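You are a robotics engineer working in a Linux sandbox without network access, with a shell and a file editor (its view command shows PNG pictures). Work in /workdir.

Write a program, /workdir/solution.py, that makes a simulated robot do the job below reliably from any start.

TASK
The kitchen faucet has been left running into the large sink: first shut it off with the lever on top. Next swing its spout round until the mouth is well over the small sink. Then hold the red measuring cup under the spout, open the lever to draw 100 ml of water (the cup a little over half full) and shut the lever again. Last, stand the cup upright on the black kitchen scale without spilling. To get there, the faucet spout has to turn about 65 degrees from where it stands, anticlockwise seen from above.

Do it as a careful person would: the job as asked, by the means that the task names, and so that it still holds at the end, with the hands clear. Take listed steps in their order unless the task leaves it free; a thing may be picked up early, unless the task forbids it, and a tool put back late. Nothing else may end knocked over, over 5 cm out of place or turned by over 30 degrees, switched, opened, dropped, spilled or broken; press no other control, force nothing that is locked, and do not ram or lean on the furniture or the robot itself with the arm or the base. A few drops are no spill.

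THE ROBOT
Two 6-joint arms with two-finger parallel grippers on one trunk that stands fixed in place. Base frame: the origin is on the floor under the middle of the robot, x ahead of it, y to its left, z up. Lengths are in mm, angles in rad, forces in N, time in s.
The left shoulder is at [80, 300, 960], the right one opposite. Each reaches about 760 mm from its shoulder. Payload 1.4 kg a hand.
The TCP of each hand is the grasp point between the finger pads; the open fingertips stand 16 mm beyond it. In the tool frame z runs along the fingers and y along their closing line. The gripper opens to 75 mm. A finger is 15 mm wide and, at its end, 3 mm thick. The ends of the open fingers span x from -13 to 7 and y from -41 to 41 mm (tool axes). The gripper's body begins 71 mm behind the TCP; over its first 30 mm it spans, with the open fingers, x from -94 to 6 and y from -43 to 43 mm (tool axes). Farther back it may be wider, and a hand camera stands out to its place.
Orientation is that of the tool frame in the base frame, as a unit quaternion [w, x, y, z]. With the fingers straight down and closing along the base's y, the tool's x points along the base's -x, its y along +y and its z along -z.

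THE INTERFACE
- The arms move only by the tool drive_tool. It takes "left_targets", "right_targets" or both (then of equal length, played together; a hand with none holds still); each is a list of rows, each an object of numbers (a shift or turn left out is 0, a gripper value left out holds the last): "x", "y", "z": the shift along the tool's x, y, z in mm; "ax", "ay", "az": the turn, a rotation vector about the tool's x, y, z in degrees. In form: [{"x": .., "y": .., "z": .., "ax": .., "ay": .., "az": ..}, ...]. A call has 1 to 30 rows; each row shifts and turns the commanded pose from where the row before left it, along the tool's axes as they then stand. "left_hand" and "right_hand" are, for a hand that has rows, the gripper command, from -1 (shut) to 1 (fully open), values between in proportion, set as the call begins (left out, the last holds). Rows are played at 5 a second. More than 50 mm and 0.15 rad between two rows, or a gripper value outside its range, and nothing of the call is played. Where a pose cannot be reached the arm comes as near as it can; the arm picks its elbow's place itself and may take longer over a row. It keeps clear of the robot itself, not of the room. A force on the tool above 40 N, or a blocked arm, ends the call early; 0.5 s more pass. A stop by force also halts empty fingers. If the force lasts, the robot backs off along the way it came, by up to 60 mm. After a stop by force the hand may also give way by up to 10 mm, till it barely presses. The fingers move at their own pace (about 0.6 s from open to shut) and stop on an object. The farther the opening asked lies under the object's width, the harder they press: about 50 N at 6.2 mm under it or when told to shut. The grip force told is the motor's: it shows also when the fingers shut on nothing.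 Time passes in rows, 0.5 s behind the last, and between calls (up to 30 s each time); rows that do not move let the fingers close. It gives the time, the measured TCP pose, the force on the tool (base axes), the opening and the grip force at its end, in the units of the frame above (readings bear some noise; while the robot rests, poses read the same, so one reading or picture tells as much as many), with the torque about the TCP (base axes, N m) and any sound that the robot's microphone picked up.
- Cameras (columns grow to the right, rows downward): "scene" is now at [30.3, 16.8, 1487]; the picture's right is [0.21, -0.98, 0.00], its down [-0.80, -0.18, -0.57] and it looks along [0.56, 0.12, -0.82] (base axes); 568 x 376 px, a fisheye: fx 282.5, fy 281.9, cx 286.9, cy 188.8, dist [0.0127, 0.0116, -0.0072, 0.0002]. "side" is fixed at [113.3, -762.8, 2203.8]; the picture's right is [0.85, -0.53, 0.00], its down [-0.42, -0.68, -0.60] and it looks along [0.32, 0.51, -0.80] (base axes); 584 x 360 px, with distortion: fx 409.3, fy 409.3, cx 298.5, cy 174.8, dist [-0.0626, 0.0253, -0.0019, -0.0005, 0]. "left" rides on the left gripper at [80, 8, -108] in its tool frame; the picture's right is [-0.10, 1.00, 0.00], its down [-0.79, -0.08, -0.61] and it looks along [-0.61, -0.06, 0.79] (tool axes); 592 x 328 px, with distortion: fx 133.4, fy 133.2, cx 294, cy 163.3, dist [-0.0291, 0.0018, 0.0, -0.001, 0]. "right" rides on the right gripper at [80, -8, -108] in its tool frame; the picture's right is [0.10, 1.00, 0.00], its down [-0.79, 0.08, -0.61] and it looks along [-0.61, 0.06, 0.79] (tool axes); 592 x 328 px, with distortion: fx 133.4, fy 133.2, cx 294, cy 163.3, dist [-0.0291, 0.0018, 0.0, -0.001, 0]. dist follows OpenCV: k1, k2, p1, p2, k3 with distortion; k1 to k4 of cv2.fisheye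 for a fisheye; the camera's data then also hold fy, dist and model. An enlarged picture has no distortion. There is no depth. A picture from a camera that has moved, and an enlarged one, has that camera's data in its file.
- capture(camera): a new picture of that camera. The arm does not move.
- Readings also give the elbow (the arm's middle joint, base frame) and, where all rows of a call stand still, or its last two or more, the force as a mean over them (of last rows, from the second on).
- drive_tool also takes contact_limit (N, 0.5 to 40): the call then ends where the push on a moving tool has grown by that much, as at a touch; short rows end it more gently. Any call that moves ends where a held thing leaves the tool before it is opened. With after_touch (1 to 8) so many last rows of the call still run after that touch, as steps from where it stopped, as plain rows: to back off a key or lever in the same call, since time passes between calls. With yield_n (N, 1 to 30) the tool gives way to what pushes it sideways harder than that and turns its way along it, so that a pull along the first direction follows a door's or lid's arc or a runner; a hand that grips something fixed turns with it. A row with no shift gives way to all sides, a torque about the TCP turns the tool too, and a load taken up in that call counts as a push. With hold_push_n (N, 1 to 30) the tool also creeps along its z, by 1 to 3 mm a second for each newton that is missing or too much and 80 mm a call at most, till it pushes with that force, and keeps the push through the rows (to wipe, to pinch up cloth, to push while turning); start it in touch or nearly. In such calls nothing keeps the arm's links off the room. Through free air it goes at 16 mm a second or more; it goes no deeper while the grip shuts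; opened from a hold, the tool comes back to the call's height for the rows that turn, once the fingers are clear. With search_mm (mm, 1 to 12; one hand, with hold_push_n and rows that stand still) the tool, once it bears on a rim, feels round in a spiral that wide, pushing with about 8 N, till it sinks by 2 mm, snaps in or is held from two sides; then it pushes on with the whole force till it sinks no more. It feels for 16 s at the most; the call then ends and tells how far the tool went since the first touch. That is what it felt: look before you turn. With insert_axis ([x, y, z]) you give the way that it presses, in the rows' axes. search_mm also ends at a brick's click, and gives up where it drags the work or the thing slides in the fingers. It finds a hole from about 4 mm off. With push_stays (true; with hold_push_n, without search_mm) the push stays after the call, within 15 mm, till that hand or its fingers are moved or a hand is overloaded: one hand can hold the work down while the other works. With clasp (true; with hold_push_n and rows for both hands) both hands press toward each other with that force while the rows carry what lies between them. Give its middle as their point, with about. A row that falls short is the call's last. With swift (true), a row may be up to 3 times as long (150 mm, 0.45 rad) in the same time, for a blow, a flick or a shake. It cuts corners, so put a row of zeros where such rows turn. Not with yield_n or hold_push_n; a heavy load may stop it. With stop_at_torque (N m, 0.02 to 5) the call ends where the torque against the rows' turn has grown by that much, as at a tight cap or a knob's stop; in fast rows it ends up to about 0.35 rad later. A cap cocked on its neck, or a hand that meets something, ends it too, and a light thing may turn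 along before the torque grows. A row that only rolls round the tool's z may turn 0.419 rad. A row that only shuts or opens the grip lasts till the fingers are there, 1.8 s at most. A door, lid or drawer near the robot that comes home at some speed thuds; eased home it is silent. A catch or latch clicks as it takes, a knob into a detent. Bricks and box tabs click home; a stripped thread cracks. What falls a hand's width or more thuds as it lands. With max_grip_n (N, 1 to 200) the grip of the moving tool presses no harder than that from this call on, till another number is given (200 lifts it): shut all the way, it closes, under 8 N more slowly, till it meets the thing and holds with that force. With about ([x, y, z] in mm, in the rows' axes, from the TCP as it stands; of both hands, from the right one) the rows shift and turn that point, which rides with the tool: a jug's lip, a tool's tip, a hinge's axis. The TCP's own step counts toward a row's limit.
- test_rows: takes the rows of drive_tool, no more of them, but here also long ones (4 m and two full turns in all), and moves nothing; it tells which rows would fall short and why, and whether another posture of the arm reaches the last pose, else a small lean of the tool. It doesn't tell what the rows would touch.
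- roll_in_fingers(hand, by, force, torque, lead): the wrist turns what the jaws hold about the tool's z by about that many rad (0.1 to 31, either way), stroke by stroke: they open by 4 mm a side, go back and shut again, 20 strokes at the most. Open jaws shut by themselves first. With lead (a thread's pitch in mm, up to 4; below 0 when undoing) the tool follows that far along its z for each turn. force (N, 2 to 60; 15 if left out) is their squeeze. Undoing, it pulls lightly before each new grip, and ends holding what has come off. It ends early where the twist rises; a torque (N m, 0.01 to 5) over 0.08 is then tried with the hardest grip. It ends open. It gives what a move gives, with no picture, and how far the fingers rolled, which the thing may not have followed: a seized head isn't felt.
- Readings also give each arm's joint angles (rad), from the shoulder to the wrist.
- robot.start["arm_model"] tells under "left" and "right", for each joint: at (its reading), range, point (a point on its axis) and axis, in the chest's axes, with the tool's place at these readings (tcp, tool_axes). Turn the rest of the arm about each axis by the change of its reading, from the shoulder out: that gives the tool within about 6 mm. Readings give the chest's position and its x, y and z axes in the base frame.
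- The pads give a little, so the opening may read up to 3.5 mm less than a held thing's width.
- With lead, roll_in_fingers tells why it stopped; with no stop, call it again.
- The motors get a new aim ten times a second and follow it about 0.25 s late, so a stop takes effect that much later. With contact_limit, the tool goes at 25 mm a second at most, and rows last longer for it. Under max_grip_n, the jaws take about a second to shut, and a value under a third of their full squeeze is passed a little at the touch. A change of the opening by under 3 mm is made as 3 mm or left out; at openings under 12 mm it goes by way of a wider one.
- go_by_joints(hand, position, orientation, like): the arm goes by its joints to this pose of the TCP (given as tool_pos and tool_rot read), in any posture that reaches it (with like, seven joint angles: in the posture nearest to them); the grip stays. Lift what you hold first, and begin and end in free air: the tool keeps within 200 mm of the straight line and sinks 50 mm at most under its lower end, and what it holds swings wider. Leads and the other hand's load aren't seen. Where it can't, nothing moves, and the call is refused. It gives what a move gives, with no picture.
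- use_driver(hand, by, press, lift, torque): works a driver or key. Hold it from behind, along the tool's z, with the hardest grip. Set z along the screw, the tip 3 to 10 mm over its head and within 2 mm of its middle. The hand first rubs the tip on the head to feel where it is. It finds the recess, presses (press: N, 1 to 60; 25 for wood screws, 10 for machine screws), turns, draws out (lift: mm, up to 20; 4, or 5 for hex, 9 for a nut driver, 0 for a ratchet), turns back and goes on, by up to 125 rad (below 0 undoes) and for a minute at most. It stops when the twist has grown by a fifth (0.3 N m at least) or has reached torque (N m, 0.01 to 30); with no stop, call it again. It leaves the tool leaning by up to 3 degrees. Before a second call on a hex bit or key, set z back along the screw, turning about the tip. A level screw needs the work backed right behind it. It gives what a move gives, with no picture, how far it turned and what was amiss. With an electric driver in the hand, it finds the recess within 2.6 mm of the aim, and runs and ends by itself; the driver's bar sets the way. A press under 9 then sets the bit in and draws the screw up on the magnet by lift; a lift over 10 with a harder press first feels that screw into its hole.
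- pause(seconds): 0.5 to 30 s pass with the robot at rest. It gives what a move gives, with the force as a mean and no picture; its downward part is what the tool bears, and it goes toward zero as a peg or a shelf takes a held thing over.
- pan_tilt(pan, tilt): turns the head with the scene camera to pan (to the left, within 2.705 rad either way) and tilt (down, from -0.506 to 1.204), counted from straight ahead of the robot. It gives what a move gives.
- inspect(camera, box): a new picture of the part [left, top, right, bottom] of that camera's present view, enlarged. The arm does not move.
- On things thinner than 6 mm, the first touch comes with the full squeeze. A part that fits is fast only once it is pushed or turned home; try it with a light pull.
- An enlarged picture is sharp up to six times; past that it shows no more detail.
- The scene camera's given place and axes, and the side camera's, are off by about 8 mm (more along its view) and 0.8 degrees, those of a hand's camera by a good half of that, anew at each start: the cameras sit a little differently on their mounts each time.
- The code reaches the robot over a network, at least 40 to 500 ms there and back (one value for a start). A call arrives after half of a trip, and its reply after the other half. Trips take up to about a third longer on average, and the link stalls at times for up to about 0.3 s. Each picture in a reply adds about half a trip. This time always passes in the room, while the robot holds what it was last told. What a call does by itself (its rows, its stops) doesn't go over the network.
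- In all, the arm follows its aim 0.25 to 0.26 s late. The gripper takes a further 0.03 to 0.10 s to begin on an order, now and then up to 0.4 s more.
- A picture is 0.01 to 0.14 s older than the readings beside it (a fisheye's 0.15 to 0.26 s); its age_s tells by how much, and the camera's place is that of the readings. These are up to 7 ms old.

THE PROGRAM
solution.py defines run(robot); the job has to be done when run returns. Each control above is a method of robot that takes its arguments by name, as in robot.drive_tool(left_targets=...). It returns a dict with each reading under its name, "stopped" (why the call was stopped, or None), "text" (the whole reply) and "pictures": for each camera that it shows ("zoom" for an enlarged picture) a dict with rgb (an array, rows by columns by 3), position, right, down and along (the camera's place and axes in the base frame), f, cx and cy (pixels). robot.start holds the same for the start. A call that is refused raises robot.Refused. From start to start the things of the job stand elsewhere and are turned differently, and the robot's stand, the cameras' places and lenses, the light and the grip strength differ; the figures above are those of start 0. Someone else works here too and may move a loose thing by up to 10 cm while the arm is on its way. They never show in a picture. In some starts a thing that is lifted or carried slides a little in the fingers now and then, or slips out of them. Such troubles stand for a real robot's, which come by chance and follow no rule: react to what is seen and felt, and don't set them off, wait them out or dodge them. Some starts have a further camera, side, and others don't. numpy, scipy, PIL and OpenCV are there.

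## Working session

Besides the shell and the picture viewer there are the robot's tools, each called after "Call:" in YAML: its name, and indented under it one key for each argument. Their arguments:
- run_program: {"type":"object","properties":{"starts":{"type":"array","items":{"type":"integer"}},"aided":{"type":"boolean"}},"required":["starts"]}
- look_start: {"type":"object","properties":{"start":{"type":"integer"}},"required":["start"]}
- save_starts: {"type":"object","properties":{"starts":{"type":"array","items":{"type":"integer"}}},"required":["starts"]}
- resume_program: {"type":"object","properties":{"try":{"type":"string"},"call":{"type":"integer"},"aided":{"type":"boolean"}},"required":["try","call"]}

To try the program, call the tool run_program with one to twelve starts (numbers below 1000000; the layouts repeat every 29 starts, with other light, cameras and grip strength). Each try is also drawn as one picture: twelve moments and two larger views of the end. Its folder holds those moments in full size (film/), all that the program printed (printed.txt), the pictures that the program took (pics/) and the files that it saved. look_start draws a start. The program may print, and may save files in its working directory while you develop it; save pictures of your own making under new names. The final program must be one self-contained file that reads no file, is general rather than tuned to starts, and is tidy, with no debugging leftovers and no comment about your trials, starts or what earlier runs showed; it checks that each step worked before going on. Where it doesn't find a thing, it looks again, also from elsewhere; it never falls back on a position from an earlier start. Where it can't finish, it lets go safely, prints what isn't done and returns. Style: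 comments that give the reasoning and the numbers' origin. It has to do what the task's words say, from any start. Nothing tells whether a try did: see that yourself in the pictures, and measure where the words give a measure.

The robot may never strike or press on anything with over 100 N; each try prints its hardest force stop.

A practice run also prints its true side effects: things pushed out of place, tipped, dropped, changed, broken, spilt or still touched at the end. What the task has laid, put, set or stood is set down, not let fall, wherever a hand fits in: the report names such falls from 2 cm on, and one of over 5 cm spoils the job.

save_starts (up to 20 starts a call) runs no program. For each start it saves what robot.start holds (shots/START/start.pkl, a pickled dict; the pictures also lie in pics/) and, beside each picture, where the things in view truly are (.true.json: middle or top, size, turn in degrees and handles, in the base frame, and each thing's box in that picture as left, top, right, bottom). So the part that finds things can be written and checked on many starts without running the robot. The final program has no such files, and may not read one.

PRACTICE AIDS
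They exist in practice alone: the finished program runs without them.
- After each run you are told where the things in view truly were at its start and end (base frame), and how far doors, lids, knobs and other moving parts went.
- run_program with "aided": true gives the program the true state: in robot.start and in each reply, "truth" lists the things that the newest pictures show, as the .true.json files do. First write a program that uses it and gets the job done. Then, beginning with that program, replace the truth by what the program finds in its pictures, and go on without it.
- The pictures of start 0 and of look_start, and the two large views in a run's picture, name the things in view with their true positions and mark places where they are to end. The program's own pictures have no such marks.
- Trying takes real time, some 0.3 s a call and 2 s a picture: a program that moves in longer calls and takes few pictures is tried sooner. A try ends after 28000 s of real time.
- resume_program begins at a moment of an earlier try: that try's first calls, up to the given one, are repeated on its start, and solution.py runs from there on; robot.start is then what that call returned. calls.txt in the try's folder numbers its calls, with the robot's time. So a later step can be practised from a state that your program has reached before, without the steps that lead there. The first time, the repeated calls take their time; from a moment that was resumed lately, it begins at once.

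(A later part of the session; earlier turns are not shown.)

Call:
run_program:
  starts: [0,15,24]
  aided: true

```text
start 0: the program ran to its end; ended at 89 s after 99 calls; force stops 1, the hardest at 40 N; side effects: measure is still touched; picture: runs/014_start0/film.png
truly, at the start (base frame, mm): faucet lever middle [839.0, 250.0, 1071.0], turned to 20.0 degrees (shut 0.0, open 32.0); faucet spout middle [743.0, 291.0, 1029.0], turned to -22.0 degrees (shut -22.0, open 62.0); measuring cup middle [582.0, -193.0, 949.0], turned -49.0 degrees; kitchen scale pan top [618.0, -456.0, 928.0], turned -90.0 degrees; kitchen scale tare button middle [514.0, -511.0, 929.0], slid to -0.0 (shut 0.0, open 2.0); kitchen scale middle [600.0, -456.0, 919.0], turned -90.0 degrees; sponge drawer middle [592.0, -415.0, 675.0], slid to 0.0 (shut 0.0, open 390.0)
truly, at the end (base frame, mm): faucet lever middle [832.0, 250.0, 1064.0], turned to -0.0 degrees (shut 0.0, open 32.0); faucet spout middle [765.0, 175.0, 1029.0], turned to 43.2 degrees (shut -22.0, open 62.0); measuring cup middle [686.0, 88.0, 901.0], turned -32.0 degrees; kitchen scale pan top [618.0, -456.0, 928.0], turned -90.0 degrees; sink stopper middle [855.0, -50.0, 924.0], turned 0.0 degrees; sponge middle [835.0, 610.0, 925.0]; measuring cup middle [800.0, -326.0, 949.0], turned 0.0 degrees
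truly, parts that move: faucet lever turns from 0 (shut) to 32 (open) degrees: 20 at the start, -0 to 20 on the way, -0 at the end; faucet spout turns from -22 (shut) to 62 (open) degrees: -22 at the start, -22 to 43.2 on the way, 43.2 at the end; kitchen scale tare button slides from 0 (shut) to 2 (open) mm: -0 at the start, -0 to -0 on the way, -0 at the end; sponge drawer slides from 0 (shut) to 390 (open) mm: 0 at the start, 0 to 0 on the way, 0 at the end; blind vane seventeen turns from 0 (shut) to 70 (open) degrees: 0 at the start, 0 to 0 on the way, 0 at the end; blind vane eighteen turns from 0 (shut) to 70 (open) degrees: 0 at the start, 0 to 0 on the way, 0 at the end; blind vane sixteen turns from 0 (shut) to 70 (open) degrees: 0 at the start, 0 to 0 on the way, 0 at the end; disposal switch turns from 0 (shut) to 36 (open) degrees: -0 at the start, -0 to -0 on the way, -0 at the end
]), 0)
 76.1  move right [-261.5 -441.8   56. ] err [ 0.3  0.4 -3.4] lag [0.11, 1.04, 0.8, -0.4, -0.2, 0.49] room 66
 77.0  settle right [-261.5 -441.8   56. ] err [-1.1 -0.3 -1. ]
 77.0  sight right [-262.2 -442.4   54.6] [12.7 26.   0.4] shift [-4.4  3.  -3.2] hits 398 0.88 F [-0.2, -0.6, -1.4]
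 77.0 cup seen [-261.  -442.1    0. ] 0.63 true (array([-263., -443.,   39.]), 0)
 79.8  grip right -1 62.9
 79.8  sight right [-262.6 -442.5   54.4] [12.7 25.9  0.3] shift [-4.4  3.1 -3.4] hits 400 0.88 F [5.4, -0.1, 0.3]
 79.8 cup seen [-261.2 -442.6    0. ] 0.74 true (array([-263., -443.,   39.]), 0)
 82.9  move right [-316.1 -454.   149.4] err [-0.2  0.7 -1.3] lag [-0.2, 0.95, 0.55, 0.11, 0.35, -0.04] room 68
 82.9  held foot [  1.1  -0.7 -54.6] axis [0.9 0.6] w 62.9 fit 0.82 centre [-314.5 -453.1  132.4] true (array([-318., -454.,  133.]), 0)
 85.7  move right [-276.3 -231.5  129.6] err [-0.7 -1.6  1.5] lag [0.06, -0.43, -0.88, 0.51, 0.48, -0.23] room 55
 85.7  held foot [  0.7  -1.7 -54.5] axis [0.1 1.7] w 62.1 fit 0.88 centre [-275.8 -232.8  115.5] true (array([-274., -236.,  115.]), 1)
 85.7  sight right [-273.4 -235.   130.6] [32.9 25.   0.4] shift [-0.9  1.1 -3.9] hits 276 0.99 F [-7.1, -5.1, -3.3]
 89.4 !! stopped in row 9 (right hand): the force on the tool passed its limit at 40 N (the readings are from after the stop); the commanded pose is now the measured one []
Traceback (most recent call last):
  File "solution.py", line 1235, in run
    try: _run(robot)
         ~~~~^^^^^^^
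  File "solution.py", line 1174, in run
    fill(faucet, cup)
    ~~~~^^^^^^^^^^^^^
  File "solution.py", line 1150, in fill
    cup.hold_under(faucet.spout)
    ~~~~~~~~~~~~~~^^^^^^^^^^^^^^
  File "solution.py", line 1069, in hold_under
    self.arm.move(*self.way_under(spout)[1:], pace=25)
    ~~~~~~~~~~~~~^^^^^^^^^^^^^^^^^^^^^^^^^^^^^^^^^^^^^
  File "solution.py", line 1188, in g
    r=f(*a,**k); x=after(r,*a,**k); return r if x is None else x
  File "solution.py", line 691, in move
    self.follow(path, **options)
    ~~~~~~~~~~~^^^^^^^^^^^^^^^^^
  File "solution.py", line 672, in follow
    self.play(commands, grip)
    ~~~~~~~~~^^^^^^^^^^^^^^^^
  File "solution.py", line 656, in play
    raise Bump(f"the {self.side} arm was stopped: {reply['stopped']}")
<run_path>.Bump: the right arm was stopped: stopped in row 9 (right hand): the force on the tool passed its limit at 40 N (the readings are from after the stop); the commanded pose is now the measured one
calls 99  89.4

start 15: the program ran to its end; ended at 122 s after 122 calls; force stops 0; side effects: none; picture: runs/014_start15/film.png
truly, at the start (base frame, mm): faucet lever middle [789.0, 350.0, 1071.0], turned to 20.0 degrees (shut 0.0, open 32.0); faucet spout middle [693.0, 391.0, 1029.0], turned to -22.0 degrees (shut -22.0, open 62.0); measuring cup middle [388.0, -186.0, 949.0], turned 28.0 degrees; kitchen scale pan top [568.0, -364.0, 928.0], turned -90.0 degrees; kitchen scale tare button middle [464.0, -419.0, 929.0], slid to -0.0 (shut 0.0, open 2.0); kitchen scale middle [550.0, -364.0, 919.0], turned -90.0 degrees; lime peel middle [435.0, -717.0, 923.0], turned 15.0 degrees; orange peel middle [409.0, -765.0, 923.0], turned 14.0 degrees; dessert plate middle [435.0, -750.0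, 920.0], turned 0.0 degrees; orange peel middle [463.0, -762.0, 922.0], turned 74.0 degrees
truly, at the end (base frame, mm): faucet lever middle [782.0, 350.0, 1064.0], turned to 0.0 degrees (shut 0.0, open 32.0); faucet spout middle [715.0, 275.0, 1029.0], turned to 42.8 degrees (shut -22.0, open 62.0); measuring cup middle [388.0, -186.0, 949.0], turned 28.0 degrees; kitchen scale pan top [568.0, -364.0, 928.0], turned -90.0 degrees; kitchen scale tare button middle [464.0, -419.0, 929.0], slid to -0.0 (shut 0.0, open 2.0); kitchen scale middle [550.0, -364.0, 919.0], turned -90.0 degrees; sponge middle [785.0, 710.0, 925.0]
truly, parts that move: faucet lever turns from 0 (shut) to 32 (open) degrees: 20 at the start, -0 to 20 on the way, 0 at the end; faucet spout turns from -22 (shut) to 62 (open) degrees: -22 at the start, -22 to 42.8 on the way, 42.8 at the end; kitchen scale tare button slides from 0 (shut) to 2 (open) mm: -0 at the start, -0 to -0 on the way, -0 at the end; blind vane seventeen turns from 0 (shut) to 70 (open) degrees: 0 at the start, 0 to 0 on the way, 0 at the end; blind vane eighteen turns from 0 (shut) to 70 (open) degrees: 0 at the start, 0 to 0 on the way, 0 at the end; blind vane sixteen turns from 0 (shut) to 70 (open) degrees: 0 at the start, 0 to 0 on the way, 0 at the end; sponge drawer slides from 0 (shut) to 390 (open) mm: 0 at the start, 0 to 0 on the way, 0 at the end
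, -536.,   39.]), 0)
101.0 cup seen [-406.4 -535.3    0. ] 0.25 true (array([-407., -536.,   39.]), 0)
101.0 yaw 20 straight 19 clutter 80 [  -7.2 -594.8    0. ]
104.5  move right [-514.6 -574.1  136. ] err [-1.   0.   2.4] lag [-0.66, 0.37, 0.6, -0.53, 1.03, -0.42] room 25
104.5  sight right [-516.1 -574.2  136.2] [19.3 24.9 -0.1] shift [ -1.3  -3.7 -13.6] hits 686 0.91 F [1.1, -1.7, 2.8]
104.5 cup seen [-403.4 -534.5    0. ] 0.89 true (array([-407., -536.,   39.]), 0)
107.2  move right [-469.3 -558.1   64. ] err [ 0.2 -1.1 -1. ] lag [-0.24, -0.38, 0.38, -0.43, 0.26, -0.19] room 18
107.2  settle right [-469.3 -558.1   64. ] err [ 0.2 -1.1 -1. ]
107.2  sight right [-468.6 -558.2   66.5] [20.1 27.2  0.1] shift [ -0.7  -2.6 -10.1] hits 452 0.81 F [-1.4, 1.9, 1.5]
107.2 cup seen None 1.56 true (array([-407., -536.,   39.]), 0)
109.9  move right [-511.7 -573.3  136. ] err [-1.   1.2  1.3] lag [-0.41, 0.02, -0.49, 0.28, 0.27, -0.08] room 26
112.5  move right [-459.6 -819.2  270. ] err [-0.1 -2.3 -1.6] lag [-0.01, -0.36, -0.45, 0.21, -0.17, -0.17] room 49
112.5 scale seen (array([-247., -714.,    0.]), 0) 0.89 true [-245. -714.    9.]
112.5 cup seen [-416.1 -530.8   18. ] 0.90 true (array([-407., -536.,   39.]), 0)
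112.5 cup seen [-406.4 -535.3    0. ] 0.25 true (array([-407., -536.,   39.]), 0)
112.5 yaw 20 straight 19 clutter 78 [  -9.1 -594.9    0. ]
116.1  move right [-514.6 -574.1  136. ] err [-0.5 -1.4  1.8] lag [0.35, -0.01, 0.47, -0.54, -0.1, 0.21] room 25
116.1  sight right [-515.8 -575.3  134.7] [19.4 24.6 -0.2] shift [ -1.4  -2.4 -13.2] hits 680 0.92 F [-0.7, 2.3, 3.8]
116.1 cup seen [-402.5 -534.1    0. ] 0.63 true (array([-407., -536.,   39.]), 0)
118.8  move right [-468.4 -557.7   64. ] err [ 0.4  0.1 -2.2] lag [-0.36, -0.44, 0.1, 0.0, 0.63, -0.21] room 18
119.7  settle right [-468.4 -557.7   64. ] err [ 0.3  0.  -0.7]
119.7  sight right [-467.8 -558.    63.8] [19.8 27.  -0. ] shift [ -1.   -2.8 -12.7] hits 468 0.82 F [-0.4, 1.0, -3.1]
119.7 cup seen None 1.34 true (array([-407., -536.,   39.]), 0)
122.4  move right [-510.8 -572.9  136. ] err [-1.2  0.5  0.9] lag [-0.19, -0.02, -0.71, 0.48, 0.27, 0.13] room 27
Traceback (most recent call last):
  File "solution.py", line 1235, in run
    try: _run(robot)
         ~~~~^^^^^^^
  File "solution.py", line 1173, in run
    cup.pick_up()
    ~~~~~~~~~~~^^
  File "solution.py", line 1021, in pick_up
    raise Trouble("the cup can't be gripped")
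<run_path>.Trouble: the cup can't be gripped
calls 122 122.4

start 24: the program ran to its end; ended at 150 s after 154 calls; force stops 0; side effects: none; picture: runs/014_start24/film.png
truly, at the start (base frame, mm): faucet lever middle [739.0, 0.0, 1071.0], turned to 20.0 degrees (shut 0.0, open 32.0); faucet spout middle [643.0, 41.0, 1029.0], turned to -22.0 degrees (shut -22.0, open 62.0); measuring cup middle [394.0, -547.0, 949.0], turned 29.0 degrees; kitchen scale pan top [583.0, -630.0, 928.0], turned -90.0 degrees; sponge middle [735.0, 360.0, 925.0]; sink stopper middle [755.0, -300.0, 924.0], turned 0.0 degrees; kitchen scale middle [565.0, -630.0, 919.0], turned -90.0 degrees; kitchen scale tare button middle [479.0, -685.0, 929.0], slid to -0.0 (shut 0.0, open 2.0); measuring cup middle [765.0, -500.0, 949.0], turned 0.0 degrees; sponge drawer middle [492.0, -665.0, 675.0], slid to 0.0 (shut 0.0, open 390.0)
truly, at the end (base frame, mm): faucet lever middle [732.0, 0.0, 1064.0], turned to -0.0 degrees (shut 0.0, open 32.0); faucet spout middle [666.0, -76.0, 1029.0], turned to 43.9 degrees (shut -22.0, open 62.0); measuring cup middle [394.0, -547.0, 949.0], turned 29.0 degrees; kitchen scale pan top [583.0, -630.0, 928.0], turned -90.0 degrees; kitchen scale tare button middle [479.0, -685.0, 929.0], slid to -0.0 (shut 0.0, open 2.0); kitchen scale middle [565.0, -630.0, 919.0], turned -90.0 degrees; sponge middle [735.0, 360.0, 925.0]
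truly, parts that move: faucet lever turns from 0 (shut) to 32 (open) degrees: 20 at the start, -0 to 20 on the way, -0 at the end; faucet spout turns from -22 (shut) to 62 (open) degrees: -22 at the start, -22 to 43.9 on the way, 43.9 at the end; kitchen scale tare button slides from 0 (shut) to 2 (open) mm: -0 at the start, -0 to -0 on the way, -0 at the end; sponge drawer slides from 0 (shut) to 390 (open) mm: 0 at the start, 0 to 0 on the way, 0 at the end; blind vane seventeen turns from 0 (shut) to 70 (open) degrees: 0 at the start, 0 to 0 on the way, 0 at the end; blind vane eighteen turns from 0 (shut) to 70 (open) degrees: 0 at the start, 0 to 0 on the way, 0 at the end; blind vane sixteen turns from 0 (shut) to 70 (open) degrees: 0 at the start, 0 to 0 on the way, 0 at the end
.1, -0.9, 1.7]
129.5 cup seen [ -221.6 -3083.1    18. ] 2.23 true (array([-351., -547.,   39.]), 0)
129.5 cup seen [ -277.6 -2407.4     0. ] 2.42 true (array([-351., -547.,   39.]), 0)
134.0  move right [-441.3 -477.   136. ] err [ 0.2  1.  -1. ] lag [-0.32, 0.44, -0.45, 0.25, 0.3, 0.0] room 35
135.7  move right [-417.1 -470.5  270. ] err [ 0.4 -1.1 -1.4] lag [-0.41, -0.09, -0.34, 0.16, 0.29, -0.25] room 45
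135.7 scale seen (array([-179., -630.,    0.]), 0) 0.71 true [-180. -630.    9.]
135.7 cup seen [-360.2 -533.8   18. ] 0.77 true (array([-351., -547.,   39.]), 0)
135.7 cup seen [-349.5 -547.3    0. ] 0.48 true (array([-351., -547.,   39.]), 0)
135.7 yaw -36 straight -36 clutter 87 [  56.1 -520.6    0. ]
138.7  move right [-442.3 -479.5  136. ] err [-1.6  1.7  3.1] lag [-0.09, -0.24, 0.46, -0.8, -0.05, -0.0] room 35
138.7  sight right [-443.8 -478.9  136.3] [-35.7  25.    0.4] shift [ 4.3  2.2 -2. ] hits 436 0.94 F [2.3, -1.3, 2.9]
138.7 cup seen [ -308.6 -2262.3    18. ] 2.28 true (array([-351., -547.,   39.]), 0)
138.7 cup seen [-345.5 -548.4    0. ] 1.14 true (array([-351., -547.,   39.]), 0)
141.5  move right [-402.  -507.1   64. ] err [ 0.5 -0.8 -2. ] lag [0.16, -0.32, 0.4, -0.31, -0.47, 0.11] room 27
143.4  settle right [-402.  -507.1   64. ] err [-1.  -0.3  0.9]
143.4  sight right [-402.5 -505.8   66.8] [-36.8  26.2  -0.1] shift [ 4.8  3.9 -0.1] hits 245 0.80 F [-1.1, -1.3, -2.1]
143.4 cup seen [ -271.9 -2573.9    18. ] 2.35 true (array([-351., -547.,   39.]), 0)
143.4 cup seen [-345.5 -547.     0. ] 0.85 true (array([-351., -547.,   39.]), 0)
146.1  move right [-345.5 -547.    56. ] err [-0.9  0.8 -0.6] lag [-0.44, -0.63, -0.81, -0.43, 0.69, -0.17] room 38
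146.1  settle right [-345.5 -547.    56. ] err [-0.9  0.8 -0.6]
146.1  sight right [-347.  -546.7   56. ] [-36.4  26.2  -0.4] shift [4.3 3.4 0.5] hits 194 0.77 F [-3.2, 1.7, 0.0]
146.1 cup seen [ -331.5 -2025.3    18. ] 2.51 true (array([-351., -547.,   39.]), 0)
146.1 cup seen [ -272.9 -2467.1     0. ] 2.36 true (array([-351., -547.,   39.]), 0)
149.6  move right [-438.4 -479.2  136. ] err [ 1.6 -0.6  3.2] lag [-0.1, 0.66, 0.05, -0.1, 0.4, -0.07] room 36
Traceback (most recent call last):
  File "solution.py", line 1235, in run
    try: _run(robot)
         ~~~~^^^^^^^
  File "solution.py", line 1173, in run
    cup.pick_up()
    ~~~~~~~~~~~^^
  File "solution.py", line 1021, in pick_up
    raise Trouble("the cup can't be gripped")
<run_path>.Trouble: the cup can't be gripped
calls 154 149.6
```

```bash
cd /workdir && ls && cat build.sh && wc -l src/*.py devwrap.py
```

```text
build.sh
cal.pkl
dev.py
devwrap.py
e1.py
e2.py
e3.py
e4.py
e5.py
e6.py
e7.py
e8.py
lg.sh
lib0.py
lib1.py
mk.sh
mont.py
off.py
pics
pr.sh
runs
shots
solution.py
src
start0
summ.py
t1.py
t2.py
t3.py
t4.py
t5.py
t6.py
t7.py
t8.py
tiles.py
v
#!/bin/bash
# ./build.sh            -> plain solution.py ;  ./build.sh VERB AIDS [extra.py] -> with dev logging
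cd /workdir; cat src/p*.py > solution.py
if [ -n "$1" ]; then cat devwrap.py >> solution.py; echo "VERB=$1; AIDS=${2:-0}" >> solution.py; [ -n "$3" ] && cat $3 >> solution.py; fi
python3 -c "import solution"
  142 src/p1_geometry.py
  141 src/p2_tiles.py
  216 src/p3_finders.py
  253 src/p4_arms.py
  423 src/p5_job.py
   63 devwrap.py
 1238 total
```

```bash
cd /workdir && cat src/p1_geometry.py src/p2_tiles.py
```

```text
"""Shut the faucet off, swing its spout over the small sink, draw 100 ml into the red cup and
stand the cup on the scale.

The left hand works the lever and the spout, the right hand carries the cup. The arms' readings
are up to 15 mm and 6 degrees off, so every camera is located against the joints of the tiles and
all work is done in a kitchen frame: its origin lies on the counter under the spout's pivot, x
points to the wall, y to the left and z up. Lengths are in mm and angles in degrees.
"""
import cv2
import numpy as np
from scipy.optimize import least_squares
from scipy.spatial.transform import Rotation


class Trouble(Exception):
    """A step has failed and cannot be put right."""


# ---------------------------------------------------------------------------------- geometry

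X, Y, Z = np.eye(3)


def turn(vector):
    """The rotation matrix of a rotation vector in degrees."""
    return Rotation.from_rotvec(vector, degrees=True).as_matrix()


def turn_of(matrix):
    """The rotation vector, in degrees, of a rotation matrix."""
    return Rotation.from_matrix(matrix).as_rotvec(degrees=True)


def heading(yaw):
    """The level unit vector(s) at this angle from x."""
    a = np.radians(yaw)
    return np.stack([np.cos(a), np.sin(a), 0 * a], -1)


def bearing(vector):
    return np.degrees(np.arctan2(vector[1], vector[0]))


def grid(*axes):
    """All combinations of the given values, one in each row."""
    return np.stack(np.meshgrid(*axes, indexing="ij"), -1).reshape(-1, len(axes)).astype(float)


class Pose:
    """A place p and an orientation R. Called with points, it maps them out of its own axes."""

    def __init__(self, p=(0, 0, 0), R=np.eye(3)):
        self.p, self.R = np.array(p, float), R

    def __call__(self, points):
        return np.asarray(points, float) @ self.R.T + self.p

    def __matmul__(self, other):
        return Pose(self(other.p), self.R @ other.R)

    def inverse(self):
        return Pose(-self.R.T @ self.p, self.R.T)

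    def moved(self, shift, rotation=(0, 0, 0)):
        """Shifted, and turned about its own origin, both in the outer frame's axes."""
        return Pose(self.p + shift, turn(rotation) @ self.R)

    def towards(self, other, share):
        return self.moved(share * (other.p - self.p), share * turn_of(other.R @ self.R.T))

    def distance(self, other):
        """How far away the other pose is, in mm and in degrees."""
        return np.linalg.norm(other.p - self.p), np.linalg.norm(turn_of(self.R.T @ other.R))


# ----------------------------------------------------------------------------------- pictures

def camera_pose(picture):
    """Where the robot takes a picture's camera to be, in the base frame."""
    axes = np.stack([picture[k] for k in ("right", "down", "along")], 1)
    return Pose(picture["position"], Rotation.from_matrix(axes).as_matrix())


class View:
    """A picture with its lens and with the camera's pose."""

    def __init__(self, picture, pose):
        self.rgb, self.pose = np.asarray(picture["rgb"]), pose
        self.size = np.array(self.rgb.shape[1::-1])
        self.f = np.array([picture["f"], picture.get("fy", picture["f"])])
        self.centre = np.array([picture["cx"], picture["cy"]])
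        self.model, self.dist = picture.get("model"), picture.get("dist")
        self.grey = cv2.cvtColor(self.rgb, cv2.COLOR_RGB2GRAY).astype(np.float32)
        # Differences of the logarithm are contrasts, whatever the light; the 12 damps dark grain.
        self.log = np.log(self.grey + 12)

    def project(self, points, pose=None):
        local = (pose or self.pose).inverse()(points)
        xy, depth = local[..., :2], local[..., 2:]
        if self.model == "fisheye":
            r = np.linalg.norm(xy, axis=-1, keepdims=True) + 1e-9
            angle = np.arctan2(r, depth)
            xy = xy / r * angle * np.polyval([*self.dist[::-1], 1], angle ** 2)
        else:
            xy = xy / np.maximum(depth, 1e-3)
            if self.model:
                k1, k2, p1, p2, k3 = self.dist
                r2 = (xy ** 2).sum(-1, keepdims=True)
                skew = np.array([p2, p1])
                xy = xy * (np.polyval([k3, k2, k1, 1], r2) + 2 * (xy @ skew)[..., None]) + r2 * skew
        return self.centre + self.f * xy

    def sees(self, points, margin=4):
        """Which points lie in the picture and within 70 degrees of its axis, where the lens
        models hold."""
        local, pixels = self.pose.inverse()(points), self.project(points)
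        ahead = local[..., 2] > 0.35 * np.linalg.norm(local, axis=-1)
        return ahead & ((pixels > margin) & (pixels < self.size - 1 - margin)).all(-1)

    def scale(self, points):
        """Pixels per mm at these points."""
        return self.f[0] / np.linalg.norm(points - self.pose.p, axis=-1)

    def values(self, image, points):
        """What an image of this view's size holds where the points show; 0 for unseen ones."""
        return sample(image, self.project(points)) * self.sees(points, 0)


def sample(image, pixels):
    """The image's values at pixel positions of any array shape, interpolated."""
    size = np.array(image.shape[::-1])
    flat = np.clip(pixels, 0, size - 1).reshape(-1, 2)
    # cv2.remap takes maps under 32767 on a side, so the list is folded into lines of 1024.
    folded = np.resize(flat, (len(flat) // 1024 + 1, 1024, 2)).astype(np.float32)
    values = cv2.remap(image.astype(np.float32), folded, None, cv2.INTER_LINEAR)
    return values.ravel()[:len(flat)].reshape(pixels.shape[:-1])


def disc(radius):
    return cv2.getStructuringElement(cv2.MORPH_ELLIPSE, (2 * int(radius) + 1,) * 2)


# ------------------------------------------------------------------- locating on the tiles

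# The built-in kitchen, surveyed from pictures of it, in the kitchen frame.
COUNTER_HEIGHT = 910
TILE = 107.85
WALL_X = 124
SINK_Y = (-400, 520)       # the sink's span; the counter is tiled to both sides of it
SMALL_BASIN = np.array([-228, -202, 0])
DRAIN = np.array([-225, -195, -175])
FAUCET_AXIS = grid([0], [0], np.r_[20:160:10])


def tile_joints():
    """Points on the joints between the tiles, and the joints' directions there."""
    wall_y, counter_y = 27 + TILE * np.arange(-10, 6), -501 + TILE * np.arange(-4, 7)
    parts = [(grid([WALL_X], wall_y, np.r_[20:100:12, 125:205:12]), Z),
             (grid([WALL_X], np.add.outer(wall_y, np.r_[18:91:18]).ravel(), [108.5]), Y),
             (grid(np.r_[-390:115:18], counter_y[counter_y < -450], [0]), X),
             (grid([85, 100, 112], counter_y[counter_y > -450], [0]), X),
             (grid(22 - TILE * np.arange(4), np.r_[-900:SINK_Y[0]:18], [0]), Y)]
    return (np.concatenate([points for points, _ in parts]),
            np.concatenate([np.tile(way, (len(points), 1)) for points, way in parts]))


JOINTS, JOINT_WAYS = tile_joints()


class Crossings:
    """Short cuts through a view across the places where it should show the joints."""

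    def __init__(self, view, reach):
        seen = view.sees(JOINTS)
        self.view, self.points = view, JOINTS[seen]
        self.pixels = view.project(self.points)
        along = view.project(self.points + JOINT_WAYS[seen]) - self.pixels
        along /= np.linalg.norm(along, axis=1, keepdims=True)
        self.across = along[:, ::-1] * [1, -1]
        self.reach = max(3, int(np.radians(reach) * view.f[0]))
        self.steps = np.arange(-self.reach, self.reach + 0.1, 0.5)
        # A joint is a line about 3 mm wide that is darker than the tiles on both its sides.
        width = np.maximum(1.6, 3 * view.f[0] / view.pose.inverse()(self.points)[:, 2])[:, None]

        def cut(offset):
            line = self.pixels[:, None] + (self.steps + offset)[..., None] * self.across[:, None]
            return np.mean([sample(view.log, line + k * along[:, None]) for k in range(-2, 3)], 0)

        middle = (cut(-0.3 * width) + 2 * cut(0 * width) + cut(0.3 * width)) / 4
        sides = np.array([cut(-width), cut(width)])
        self.line, self.valley = sides.min(0) - middle, sides.mean(0) - middle

    def misses(self, pose):
        """How far across each joint it would show from the pixels, were the camera at pose."""
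        return ((self.view.project(self.points, pose) - self.pixels) * self.across).sum(1)

    def best_turn(self, limit):
        """The turn of the camera, up to limit about each axis, that puts most joints on lines."""
        step = limit / 10
        slopes = np.stack([self.misses(self.view.pose.moved(0, step * axis)) for axis in (X, Y, Z)])
        blur = 2 * int(1.2 * np.radians(step) * self.view.f[0]) + 1
        # The cap keeps a few strong edges from outvoting the many faint joints.
        lines = cv2.dilate(np.clip(self.line, 0, 0.12), np.ones((1, blur), np.uint8))
        turns = grid(*[np.r_[-10:11]] * 3)
        places = np.rint(2 * (turns @ slopes + self.reach)).astype(int).clip(0, len(self.steps) - 1)
        return step * turns[lines[np.arange(len(lines)), places].sum(1).argmax()]

    def snap(self):
        """Keep the cuts that cross a line, and move their pixels onto it."""
        rows, at = np.arange(len(self.line)), self.line.argmax(1).clip(2, len(self.steps) - 3)
        at += np.argmax([self.valley[rows, at + k] for k in (-1, 0, 1)], 0) - 1
        a, b, c = (self.valley[rows, at + k] for k in (-1, 0, 1))
        offset = self.steps[at] + 0.5 * np.clip((a - c) / (2 * (a - 2 * b + c) - 1e-9), -1, 1)
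        keep = (self.line.max(1) > 0.035) & (np.abs(offset) < self.reach - 1)
        self.pixels = (self.pixels + offset[:, None] * self.across)[keep]
        self.points, self.across = self.points[keep], self.across[keep]
        return self


def fit_joints(views, start, rotation):
    """From a pose and a first turn of it, the pose that fits the joints in these views, and which
    of the lines that were found it hits."""
    change = np.r_[0, 0, 0, rotation]
    usual = np.array([12, 12, 12, 3.5, 3.5, 3.5])    # a weak pull to the pose as it was thought
    for reach in (2.6, 1.7, 0.9, 0.6):
        for view in views:
            view.pose = start.moved(change[:3], change[3:])
        cuts = [Crossings(view, reach).snap() for view in views]

        def misses(c):
            pose = start.moved(c[:3], c[3:])
            return np.concatenate([cut.misses(pose) for cut in cuts] + [c / usual])

        fit = least_squares(misses, change, loss="cauchy", f_scale=max(0.5, cuts[0].reach / 5),
                            x_scale=usual)
        change = fit.x
    return start.moved(change[:3], change[3:]), np.abs(fit.fun[:-6]) < 0.7


def locate(views, doubt):
    """Correct the pose of views taken from one place, whose direction is in doubt by so many
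    degrees, so that the joints fit. Tells whether they do; if not, the pose is left as it was."""
    start = views[0].pose
    if views[0].sees(JOINTS).sum() < 60:
        return False
    # At a grazing angle the joints crowd and can mislead the search, so no turn is tried too.
    turns = Crossings(views[0], 1.6 * doubt).best_turn(doubt), np.zeros(3)
    pose, hits = max((fit_joints(views, start, t) for t in turns), key=lambda fit: fit[1].sum())
    found = hits.sum() >= 60 and hits.mean() > 0.75    # right fits hit 85 to 98 in 100
    for view in views:
        view.pose = pose if found else start
    locate.last = (hits.sum(), hits.mean(), pose.p - start.p)
    return found


def find_kitchen(picture):
    """The kitchen frame's pose in the base frame, from a scene picture, or None."""
    camera = camera_pose(picture)
    view = View(picture, camera)

    def spots(image, fine, coarse):
        return cv2.GaussianBlur(image, (0, 0), fine) - cv2.GaussianBlur(image, (0, 0), coarse)

    lines = spots(np.clip(cv2.morphologyEx(view.log, cv2.MORPH_BLACKHAT, disc(2)), 0, 0.12), 1.5, 5)
    # The tiles repeat; the glinting faucet and the dark drain tell one from the next.
    glints = cv2.morphologyEx(view.log, cv2.MORPH_GRADIENT, disc(3))
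    pits = -spots(view.log, 5, 14)
    places = grid(np.r_[600:1001:10], np.r_[-300:601:10], [COUNTER_HEIGHT])
    for yaw in (0, -4, 4, -8, 8, -12, 12):
        facing = Pose(R=turn(yaw * Z))
        scores = view.values(lines, facing(JOINTS) + places[:, None]).mean(1)
        for _ in range(12):
            guess = facing.moved(places[scores.argmax()])
            scores[np.linalg.norm(places - guess.p, axis=1) < 50] = -1
            fit = View(picture, guess.inverse() @ camera)
            # Rightly placed, these contrasts are 0.6 and 0.45 or more; a tile off, one is near 0.
            if (locate([fit], 2.5) and np.percentile(fit.values(glints, FAUCET_AXIS), 30) > 0.35
                    and fit.values(pits, DRAIN) > 0.25):
                found = camera @ fit.pose.inverse()
                return Pose([*found.p[:2], COUNTER_HEIGHT], turn(bearing(found.R[:, 0]) * Z))
    return None
```

```bash
cd /workdir && cat src/p3_finders.py
```

```text
# ------------------------------------------------------------------------- finding things

RING = heading(np.r_[0:360:10])
COUNTER = np.r_[-455:WALL_X:4], np.r_[-1150:100:4]    # x and y of a plan of the counter

# The cup is a cone's stump (outline measured in pictures); its own frame starts at its foot.
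CUP_HEIGHT, CUP_FOOT, CUP_RIM = 78.5, 25, 32.5
CUP = np.concatenate([RING * CUP_FOOT, RING * CUP_RIM + CUP_HEIGHT * Z])
STANDING = (200, 200, 0, 0, 0, 0)    # how far a standing cup may be off a guess, in each way


def red_blobs(view):
    """The pixels of each patch of the cup's red, largest first."""
    r, g, b = np.moveaxis(view.rgb.astype(np.float32), -1, 0)
    # The floor's wood is reddish too, but has much more green than blue.
    red = (r > 1.7 * np.maximum(g, b) + 8) & (g - b < 0.17 * (r - b))
    if red.any():
        red &= r > 0.4 * np.percentile(r[red], 90)    # not its dim mirror image in the scale
    red = cv2.morphologyEx(red.astype(np.uint8), cv2.MORPH_OPEN, disc(1))
    _, labels, stats, _ = cv2.connectedComponentsWithStats(red)
    order = 1 + np.argsort(-stats[1:, cv2.CC_STAT_AREA])[:6]
    return [np.argwhere(labels == k)[:, ::-1] for k in order if stats[k, cv2.CC_STAT_AREA] > 30]


def fit_cup(view, pixels, guess, doubt):
    """The cup's pose whose outline fits the pixels, and the usual misfit in mm. Outlines are
    compared by how far they reach in each direction. Doubt: mm along, degrees about x, y, z."""
    ways = heading(np.r_[0:360:5])[:, :2].T
    extent = (cv2.convexHull(pixels.astype(np.int32))[:, 0] @ ways).max(0) + 0.5

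    def posed(c):
        c = c * doubt
        return guess.moved(c[:3], c[3:])

    def misses(c):
        cup = posed(c)
        over = ((view.project(cup(CUP)) @ ways).max(0) - extent) / view.scale(cup.p)
        # Where less is seen than expected, a finger may be in the way: that counts little.
        return np.r_[np.where(over > 0, np.sqrt(np.log1p(over ** 2)), over), c]

    fit = least_squares(misses, np.zeros(6), loss="soft_l1")
    return posed(fit.x), np.mean(np.abs(fit.fun[:-6]))


def find_cup(view, floor=0):
    """The pose of the cup if it shows standing at this height, else None."""
    places = grid(COUNTER[0][::3], COUNTER[1][::3], [floor + CUP_HEIGHT / 2])
    places = places[view.sees(places)]
    for pixels in red_blobs(view) if len(places) else []:
        # The first guess is the place that shows nearest to the patch and at about its size.
        radius = np.sqrt(len(pixels) / np.pi)
        off = np.linalg.norm(view.project(places) - pixels.mean(0), axis=1)
        middle = places[np.argmin(off + np.abs(view.scale(places) * 40 - radius))]
        cup, misfit = fit_cup(view, pixels, Pose([*middle[:2], floor]), STANDING)
        find_cup.last = misfit
        if misfit < 0.7 + 0.3 / view.scale(cup.p):
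            return cup
    return None


def darkness(view):
    """An image that is 1 on black things and 0 on the white counter, sink and wall."""
    white = np.percentile(view.grey, 80)
    return np.clip((0.62 - view.grey / white) / 0.2, 0, 1)


# The scale is a black slab. In its own frame x runs from the display to the pan's far end.
SCALE_SIZE = np.array([220, 170, 18])
PAN = np.array([18, 0, 18])


def find_scale(view):
    """The pose of the scale if it shows, else None."""
    dark = darkness(view) - 0.5
    # A spot lies under the scale if it is dark both at the counter's and at the pan's height.
    plan = np.min([view.values(dark, grid(*COUNTER, [z])) for z in (2, 16)], 0)
    plan = plan.reshape(len(COUNTER[0]), -1).astype(np.float32)
    around = np.r_[-172:173:4]
    best = 0.6, None
    for yaw in range(0, 360, 5):
        x, y, _ = np.moveaxis(grid(around, around, [0]) @ turn(yaw * Z), -1, 0)
        outside = np.maximum(np.abs(x) - SCALE_SIZE[0] / 2, np.abs(y) - SCALE_SIZE[1] / 2)
        inner, outer = (outside > -30) & (outside <= 0), (outside > 0) & (outside < 20)
        display = (np.abs(x + 82) < 12) & (np.abs(y) < 28)
        pattern = inner / inner.sum() - outer / outer.sum() - 0.1 * display / display.sum()
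        scores = cv2.filter2D(plan, -1, pattern.reshape(len(around), -1),
                              borderType=cv2.BORDER_CONSTANT)
        i, j = np.unravel_index(scores.argmax(), scores.shape)
        if scores[i, j] > best[0]:
            best = scores[i, j], Pose([COUNTER[0][i], COUNTER[1][j], 0], turn(yaw * Z))
    find_scale.last = best[0]
    return best[1]


def find_clutter(view):
    """Points of the counter on which other coloured things stand, such as a green cup."""
    r, g, b = np.moveaxis(view.rgb.astype(np.float32), -1, 0)
    coloured = (np.ptp(view.rgb, axis=-1) > 0.45 * view.rgb.max(-1) + 5) & (r < 1.3 * g)
    coloured = cv2.morphologyEx(coloured.astype(np.uint8), cv2.MORPH_OPEN, disc(3))
    plan = grid(COUNTER[0][::2], COUNTER[1][::2], [0])
    return plan[view.values(coloured, plan + 3 * Z) * view.values(coloured, plan + 25 * Z) > 0.5]


# The spout's angle is 0 when it points away from the wall and grows towards the small sink.
def spout_point(angle, radius, height):
    return -radius * heading(angle) + height * Z


NOZZLE_RADIUS, NOZZLE_HEIGHT = 230, 108


def find_spout(view):
    """The spout's angle, told by its black nozzle and the black button above it, or None."""
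    dark, angles = darkness(view), np.r_[-45:80:0.5]
    nozzle = spout_point(0, NOZZLE_RADIUS, NOZZLE_HEIGHT) + RING * 10
    beside = spout_point(0, NOZZLE_RADIUS, NOZZLE_HEIGHT - 12) + RING[9:28] * 24
    button = grid(np.r_[-220:-189:6], [-4, 0, 4], [171])
    parts = [np.array([view.values(dark, part @ turn(a * Z).T).mean() for a in angles])
             for part in (nozzle, beside, button)]
    scores = parts[0] - parts[1] + 0.5 * parts[2]
    find_spout.last = (scores.max(), [round(float(p[scores.argmax()]),2) for p in parts], scores[np.abs(angles-angles[scores.argmax()])>8].max())
    return angles[scores.argmax()] if scores.max() > 0.6 else None


FINGERTIPS = np.array([[4, -39.25, 16], [4, 39.25, 16]])    # their points, open, in tool axes


def find_fingertips(view):
    """The pixels of the two open fingers' points against a light ground, or None. The view's pose
    is in tool axes; the fingers enter the picture from below."""
    black = cv2.morphologyEx((darkness(view) > 0.9).astype(np.uint8), cv2.MORPH_OPEN, disc(1))
    labels = cv2.connectedComponents(black)[1]
    tips = []
    for tip in FINGERTIPS:
        pixel, scale = view.project(tip), view.scale(tip)
        blob = np.argwhere(black)[:, ::-1]
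        near = blob[np.linalg.norm(blob - pixel - [0, 15 * scale], axis=1) < 15 * scale]
        if len(near) == 0:
            return None
        blob = np.argwhere(labels == np.bincount(labels[near[:, 1], near[:, 0]]).argmax())[:, ::-1]
        blob = blob[np.abs(blob[:, 0] - pixel[0]) < 20 * scale]
        tips.append(blob[blob[:, 1] <= blob[:, 1].min() + 1].mean(0) - [0, 1])
    return np.array(tips)


# The lever is a rod that turns about y; at 0 it is shut. Its tip and its slope when shut:
LEVER_PIVOT, LEVER_TIP, LEVER_SLOPE = np.array([10, 0, 140]), np.array([-94.5, 0, 55]), 17.5


def lever_point(angle, from_tip):
    """The point on the rod's axis that lies so far from its tip."""
    return LEVER_PIVOT + turn(angle * Y) @ (LEVER_TIP + from_tip * turn(LEVER_SLOPE * Y) @ X)


def find_lever(view):
    """The lever's angle in a view from the side, or None. Its chrome mirrors the wall, so it is
    told by the edges and streaks that run along it and by the rim of its end face."""
    smooth = cv2.GaussianBlur(view.log, (0, 0), 1)

    def contrast(points, across):
        step = view.values(smooth, points + 0.7 * across) - view.values(smooth, points - 0.7 * across)
        return np.minimum(np.abs(step), 0.12).mean() / 0.12

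    angles, from_tip, scores = np.r_[-6:36:0.25], np.r_[6:56:2.0][:, None], []
    for angle in angles:
        tip, rod = lever_point(angle, 0), turn((angle + LEVER_SLOPE) * Y)
        across = np.cross(rod[:, 0], tip - view.pose.p)
        across /= np.linalg.norm(across)
        axis, radius = tip + from_tip * rod[:, 0], 7 + 0.04 * from_tip
        inside, edges, outside = (
            contrast(axis + np.array(shares)[:, None, None] * radius * across, across)
            for shares in (np.r_[-0.8:0.81:0.1], (-0.95, 0.95), (-1.7, -1.5, -1.3, 1.3, 1.5, 1.7)))
        spokes = RING[:, [2, 0, 1]] @ rod.T
        scores.append(inside + edges - 2 * outside + contrast(tip + 6.8 * spokes, spokes))
    find_lever.last = angles, np.array(scores)
    return angles[np.argmax(scores)] if max(scores) > 1 else None


CUP_WALL, CUP_BOTTOM = 2, 3


def inner_radius(height):
    return CUP_FOOT - CUP_WALL + (CUP_RIM - CUP_FOOT) * height / CUP_HEIGHT


def find_level(view, cup):
    """The water's height on the cup's axis, 0 if no water shows. The waterline is where the pure
    red of the far inner wall turns grey."""
    r, g, b = np.moveaxis(cv2.GaussianBlur(view.rgb.astype(np.float32), (0, 0), 1), -1, 0)
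    greyness = np.minimum((g + b + 4) / (2 * r + 20), 0.6)
    eye = cup.inverse()(view.pose.p)
    spokes = heading(bearing(-eye) + np.r_[-45:46:3])
    up = cup.R[2]    # in the cup's axes
    levels = np.r_[CUP_BOTTOM + 4:CUP_HEIGHT - 5:0.25][:, None]
    heights = levels - inner_radius(levels) * (spokes @ up) / up[2]

    def on_wall(rise):
        return inner_radius(heights + rise)[..., None] * spokes + (heights + rise)[..., None] * Z

    # Only what is seen through the mouth counts; the near wall hides the rest.
    low = on_wall(-4)
    mouth = low + (eye - low) * (CUP_HEIGHT - low[..., 2:]) / (eye[2] - low[..., 2:])
    seen = np.linalg.norm(mouth[..., :2], axis=-1) < inner_radius(CUP_HEIGHT) - 1.5
    steps = np.mean([view.values(greyness, cup(on_wall(-d))) - view.values(greyness, cup(on_wall(d)))
                     for d in (0.7, 1.5, 2.5, 3.5)], 0)
    scores = [np.median(step[ok]) if ok.sum() > 8 else 0 for step, ok in zip(steps, seen)]
    find_level.last = levels[:, 0], np.array(scores)
    return levels[np.argmax(scores), 0] if max(scores) > 0.1 else 0


def volume(level):
    """The ml in the cup at a level."""
    low, high = inner_radius(CUP_BOTTOM), inner_radius(level)
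    return np.pi * max(level - CUP_BOTTOM, 0) * (low ** 2 + low * high + high ** 2) / 3000
```

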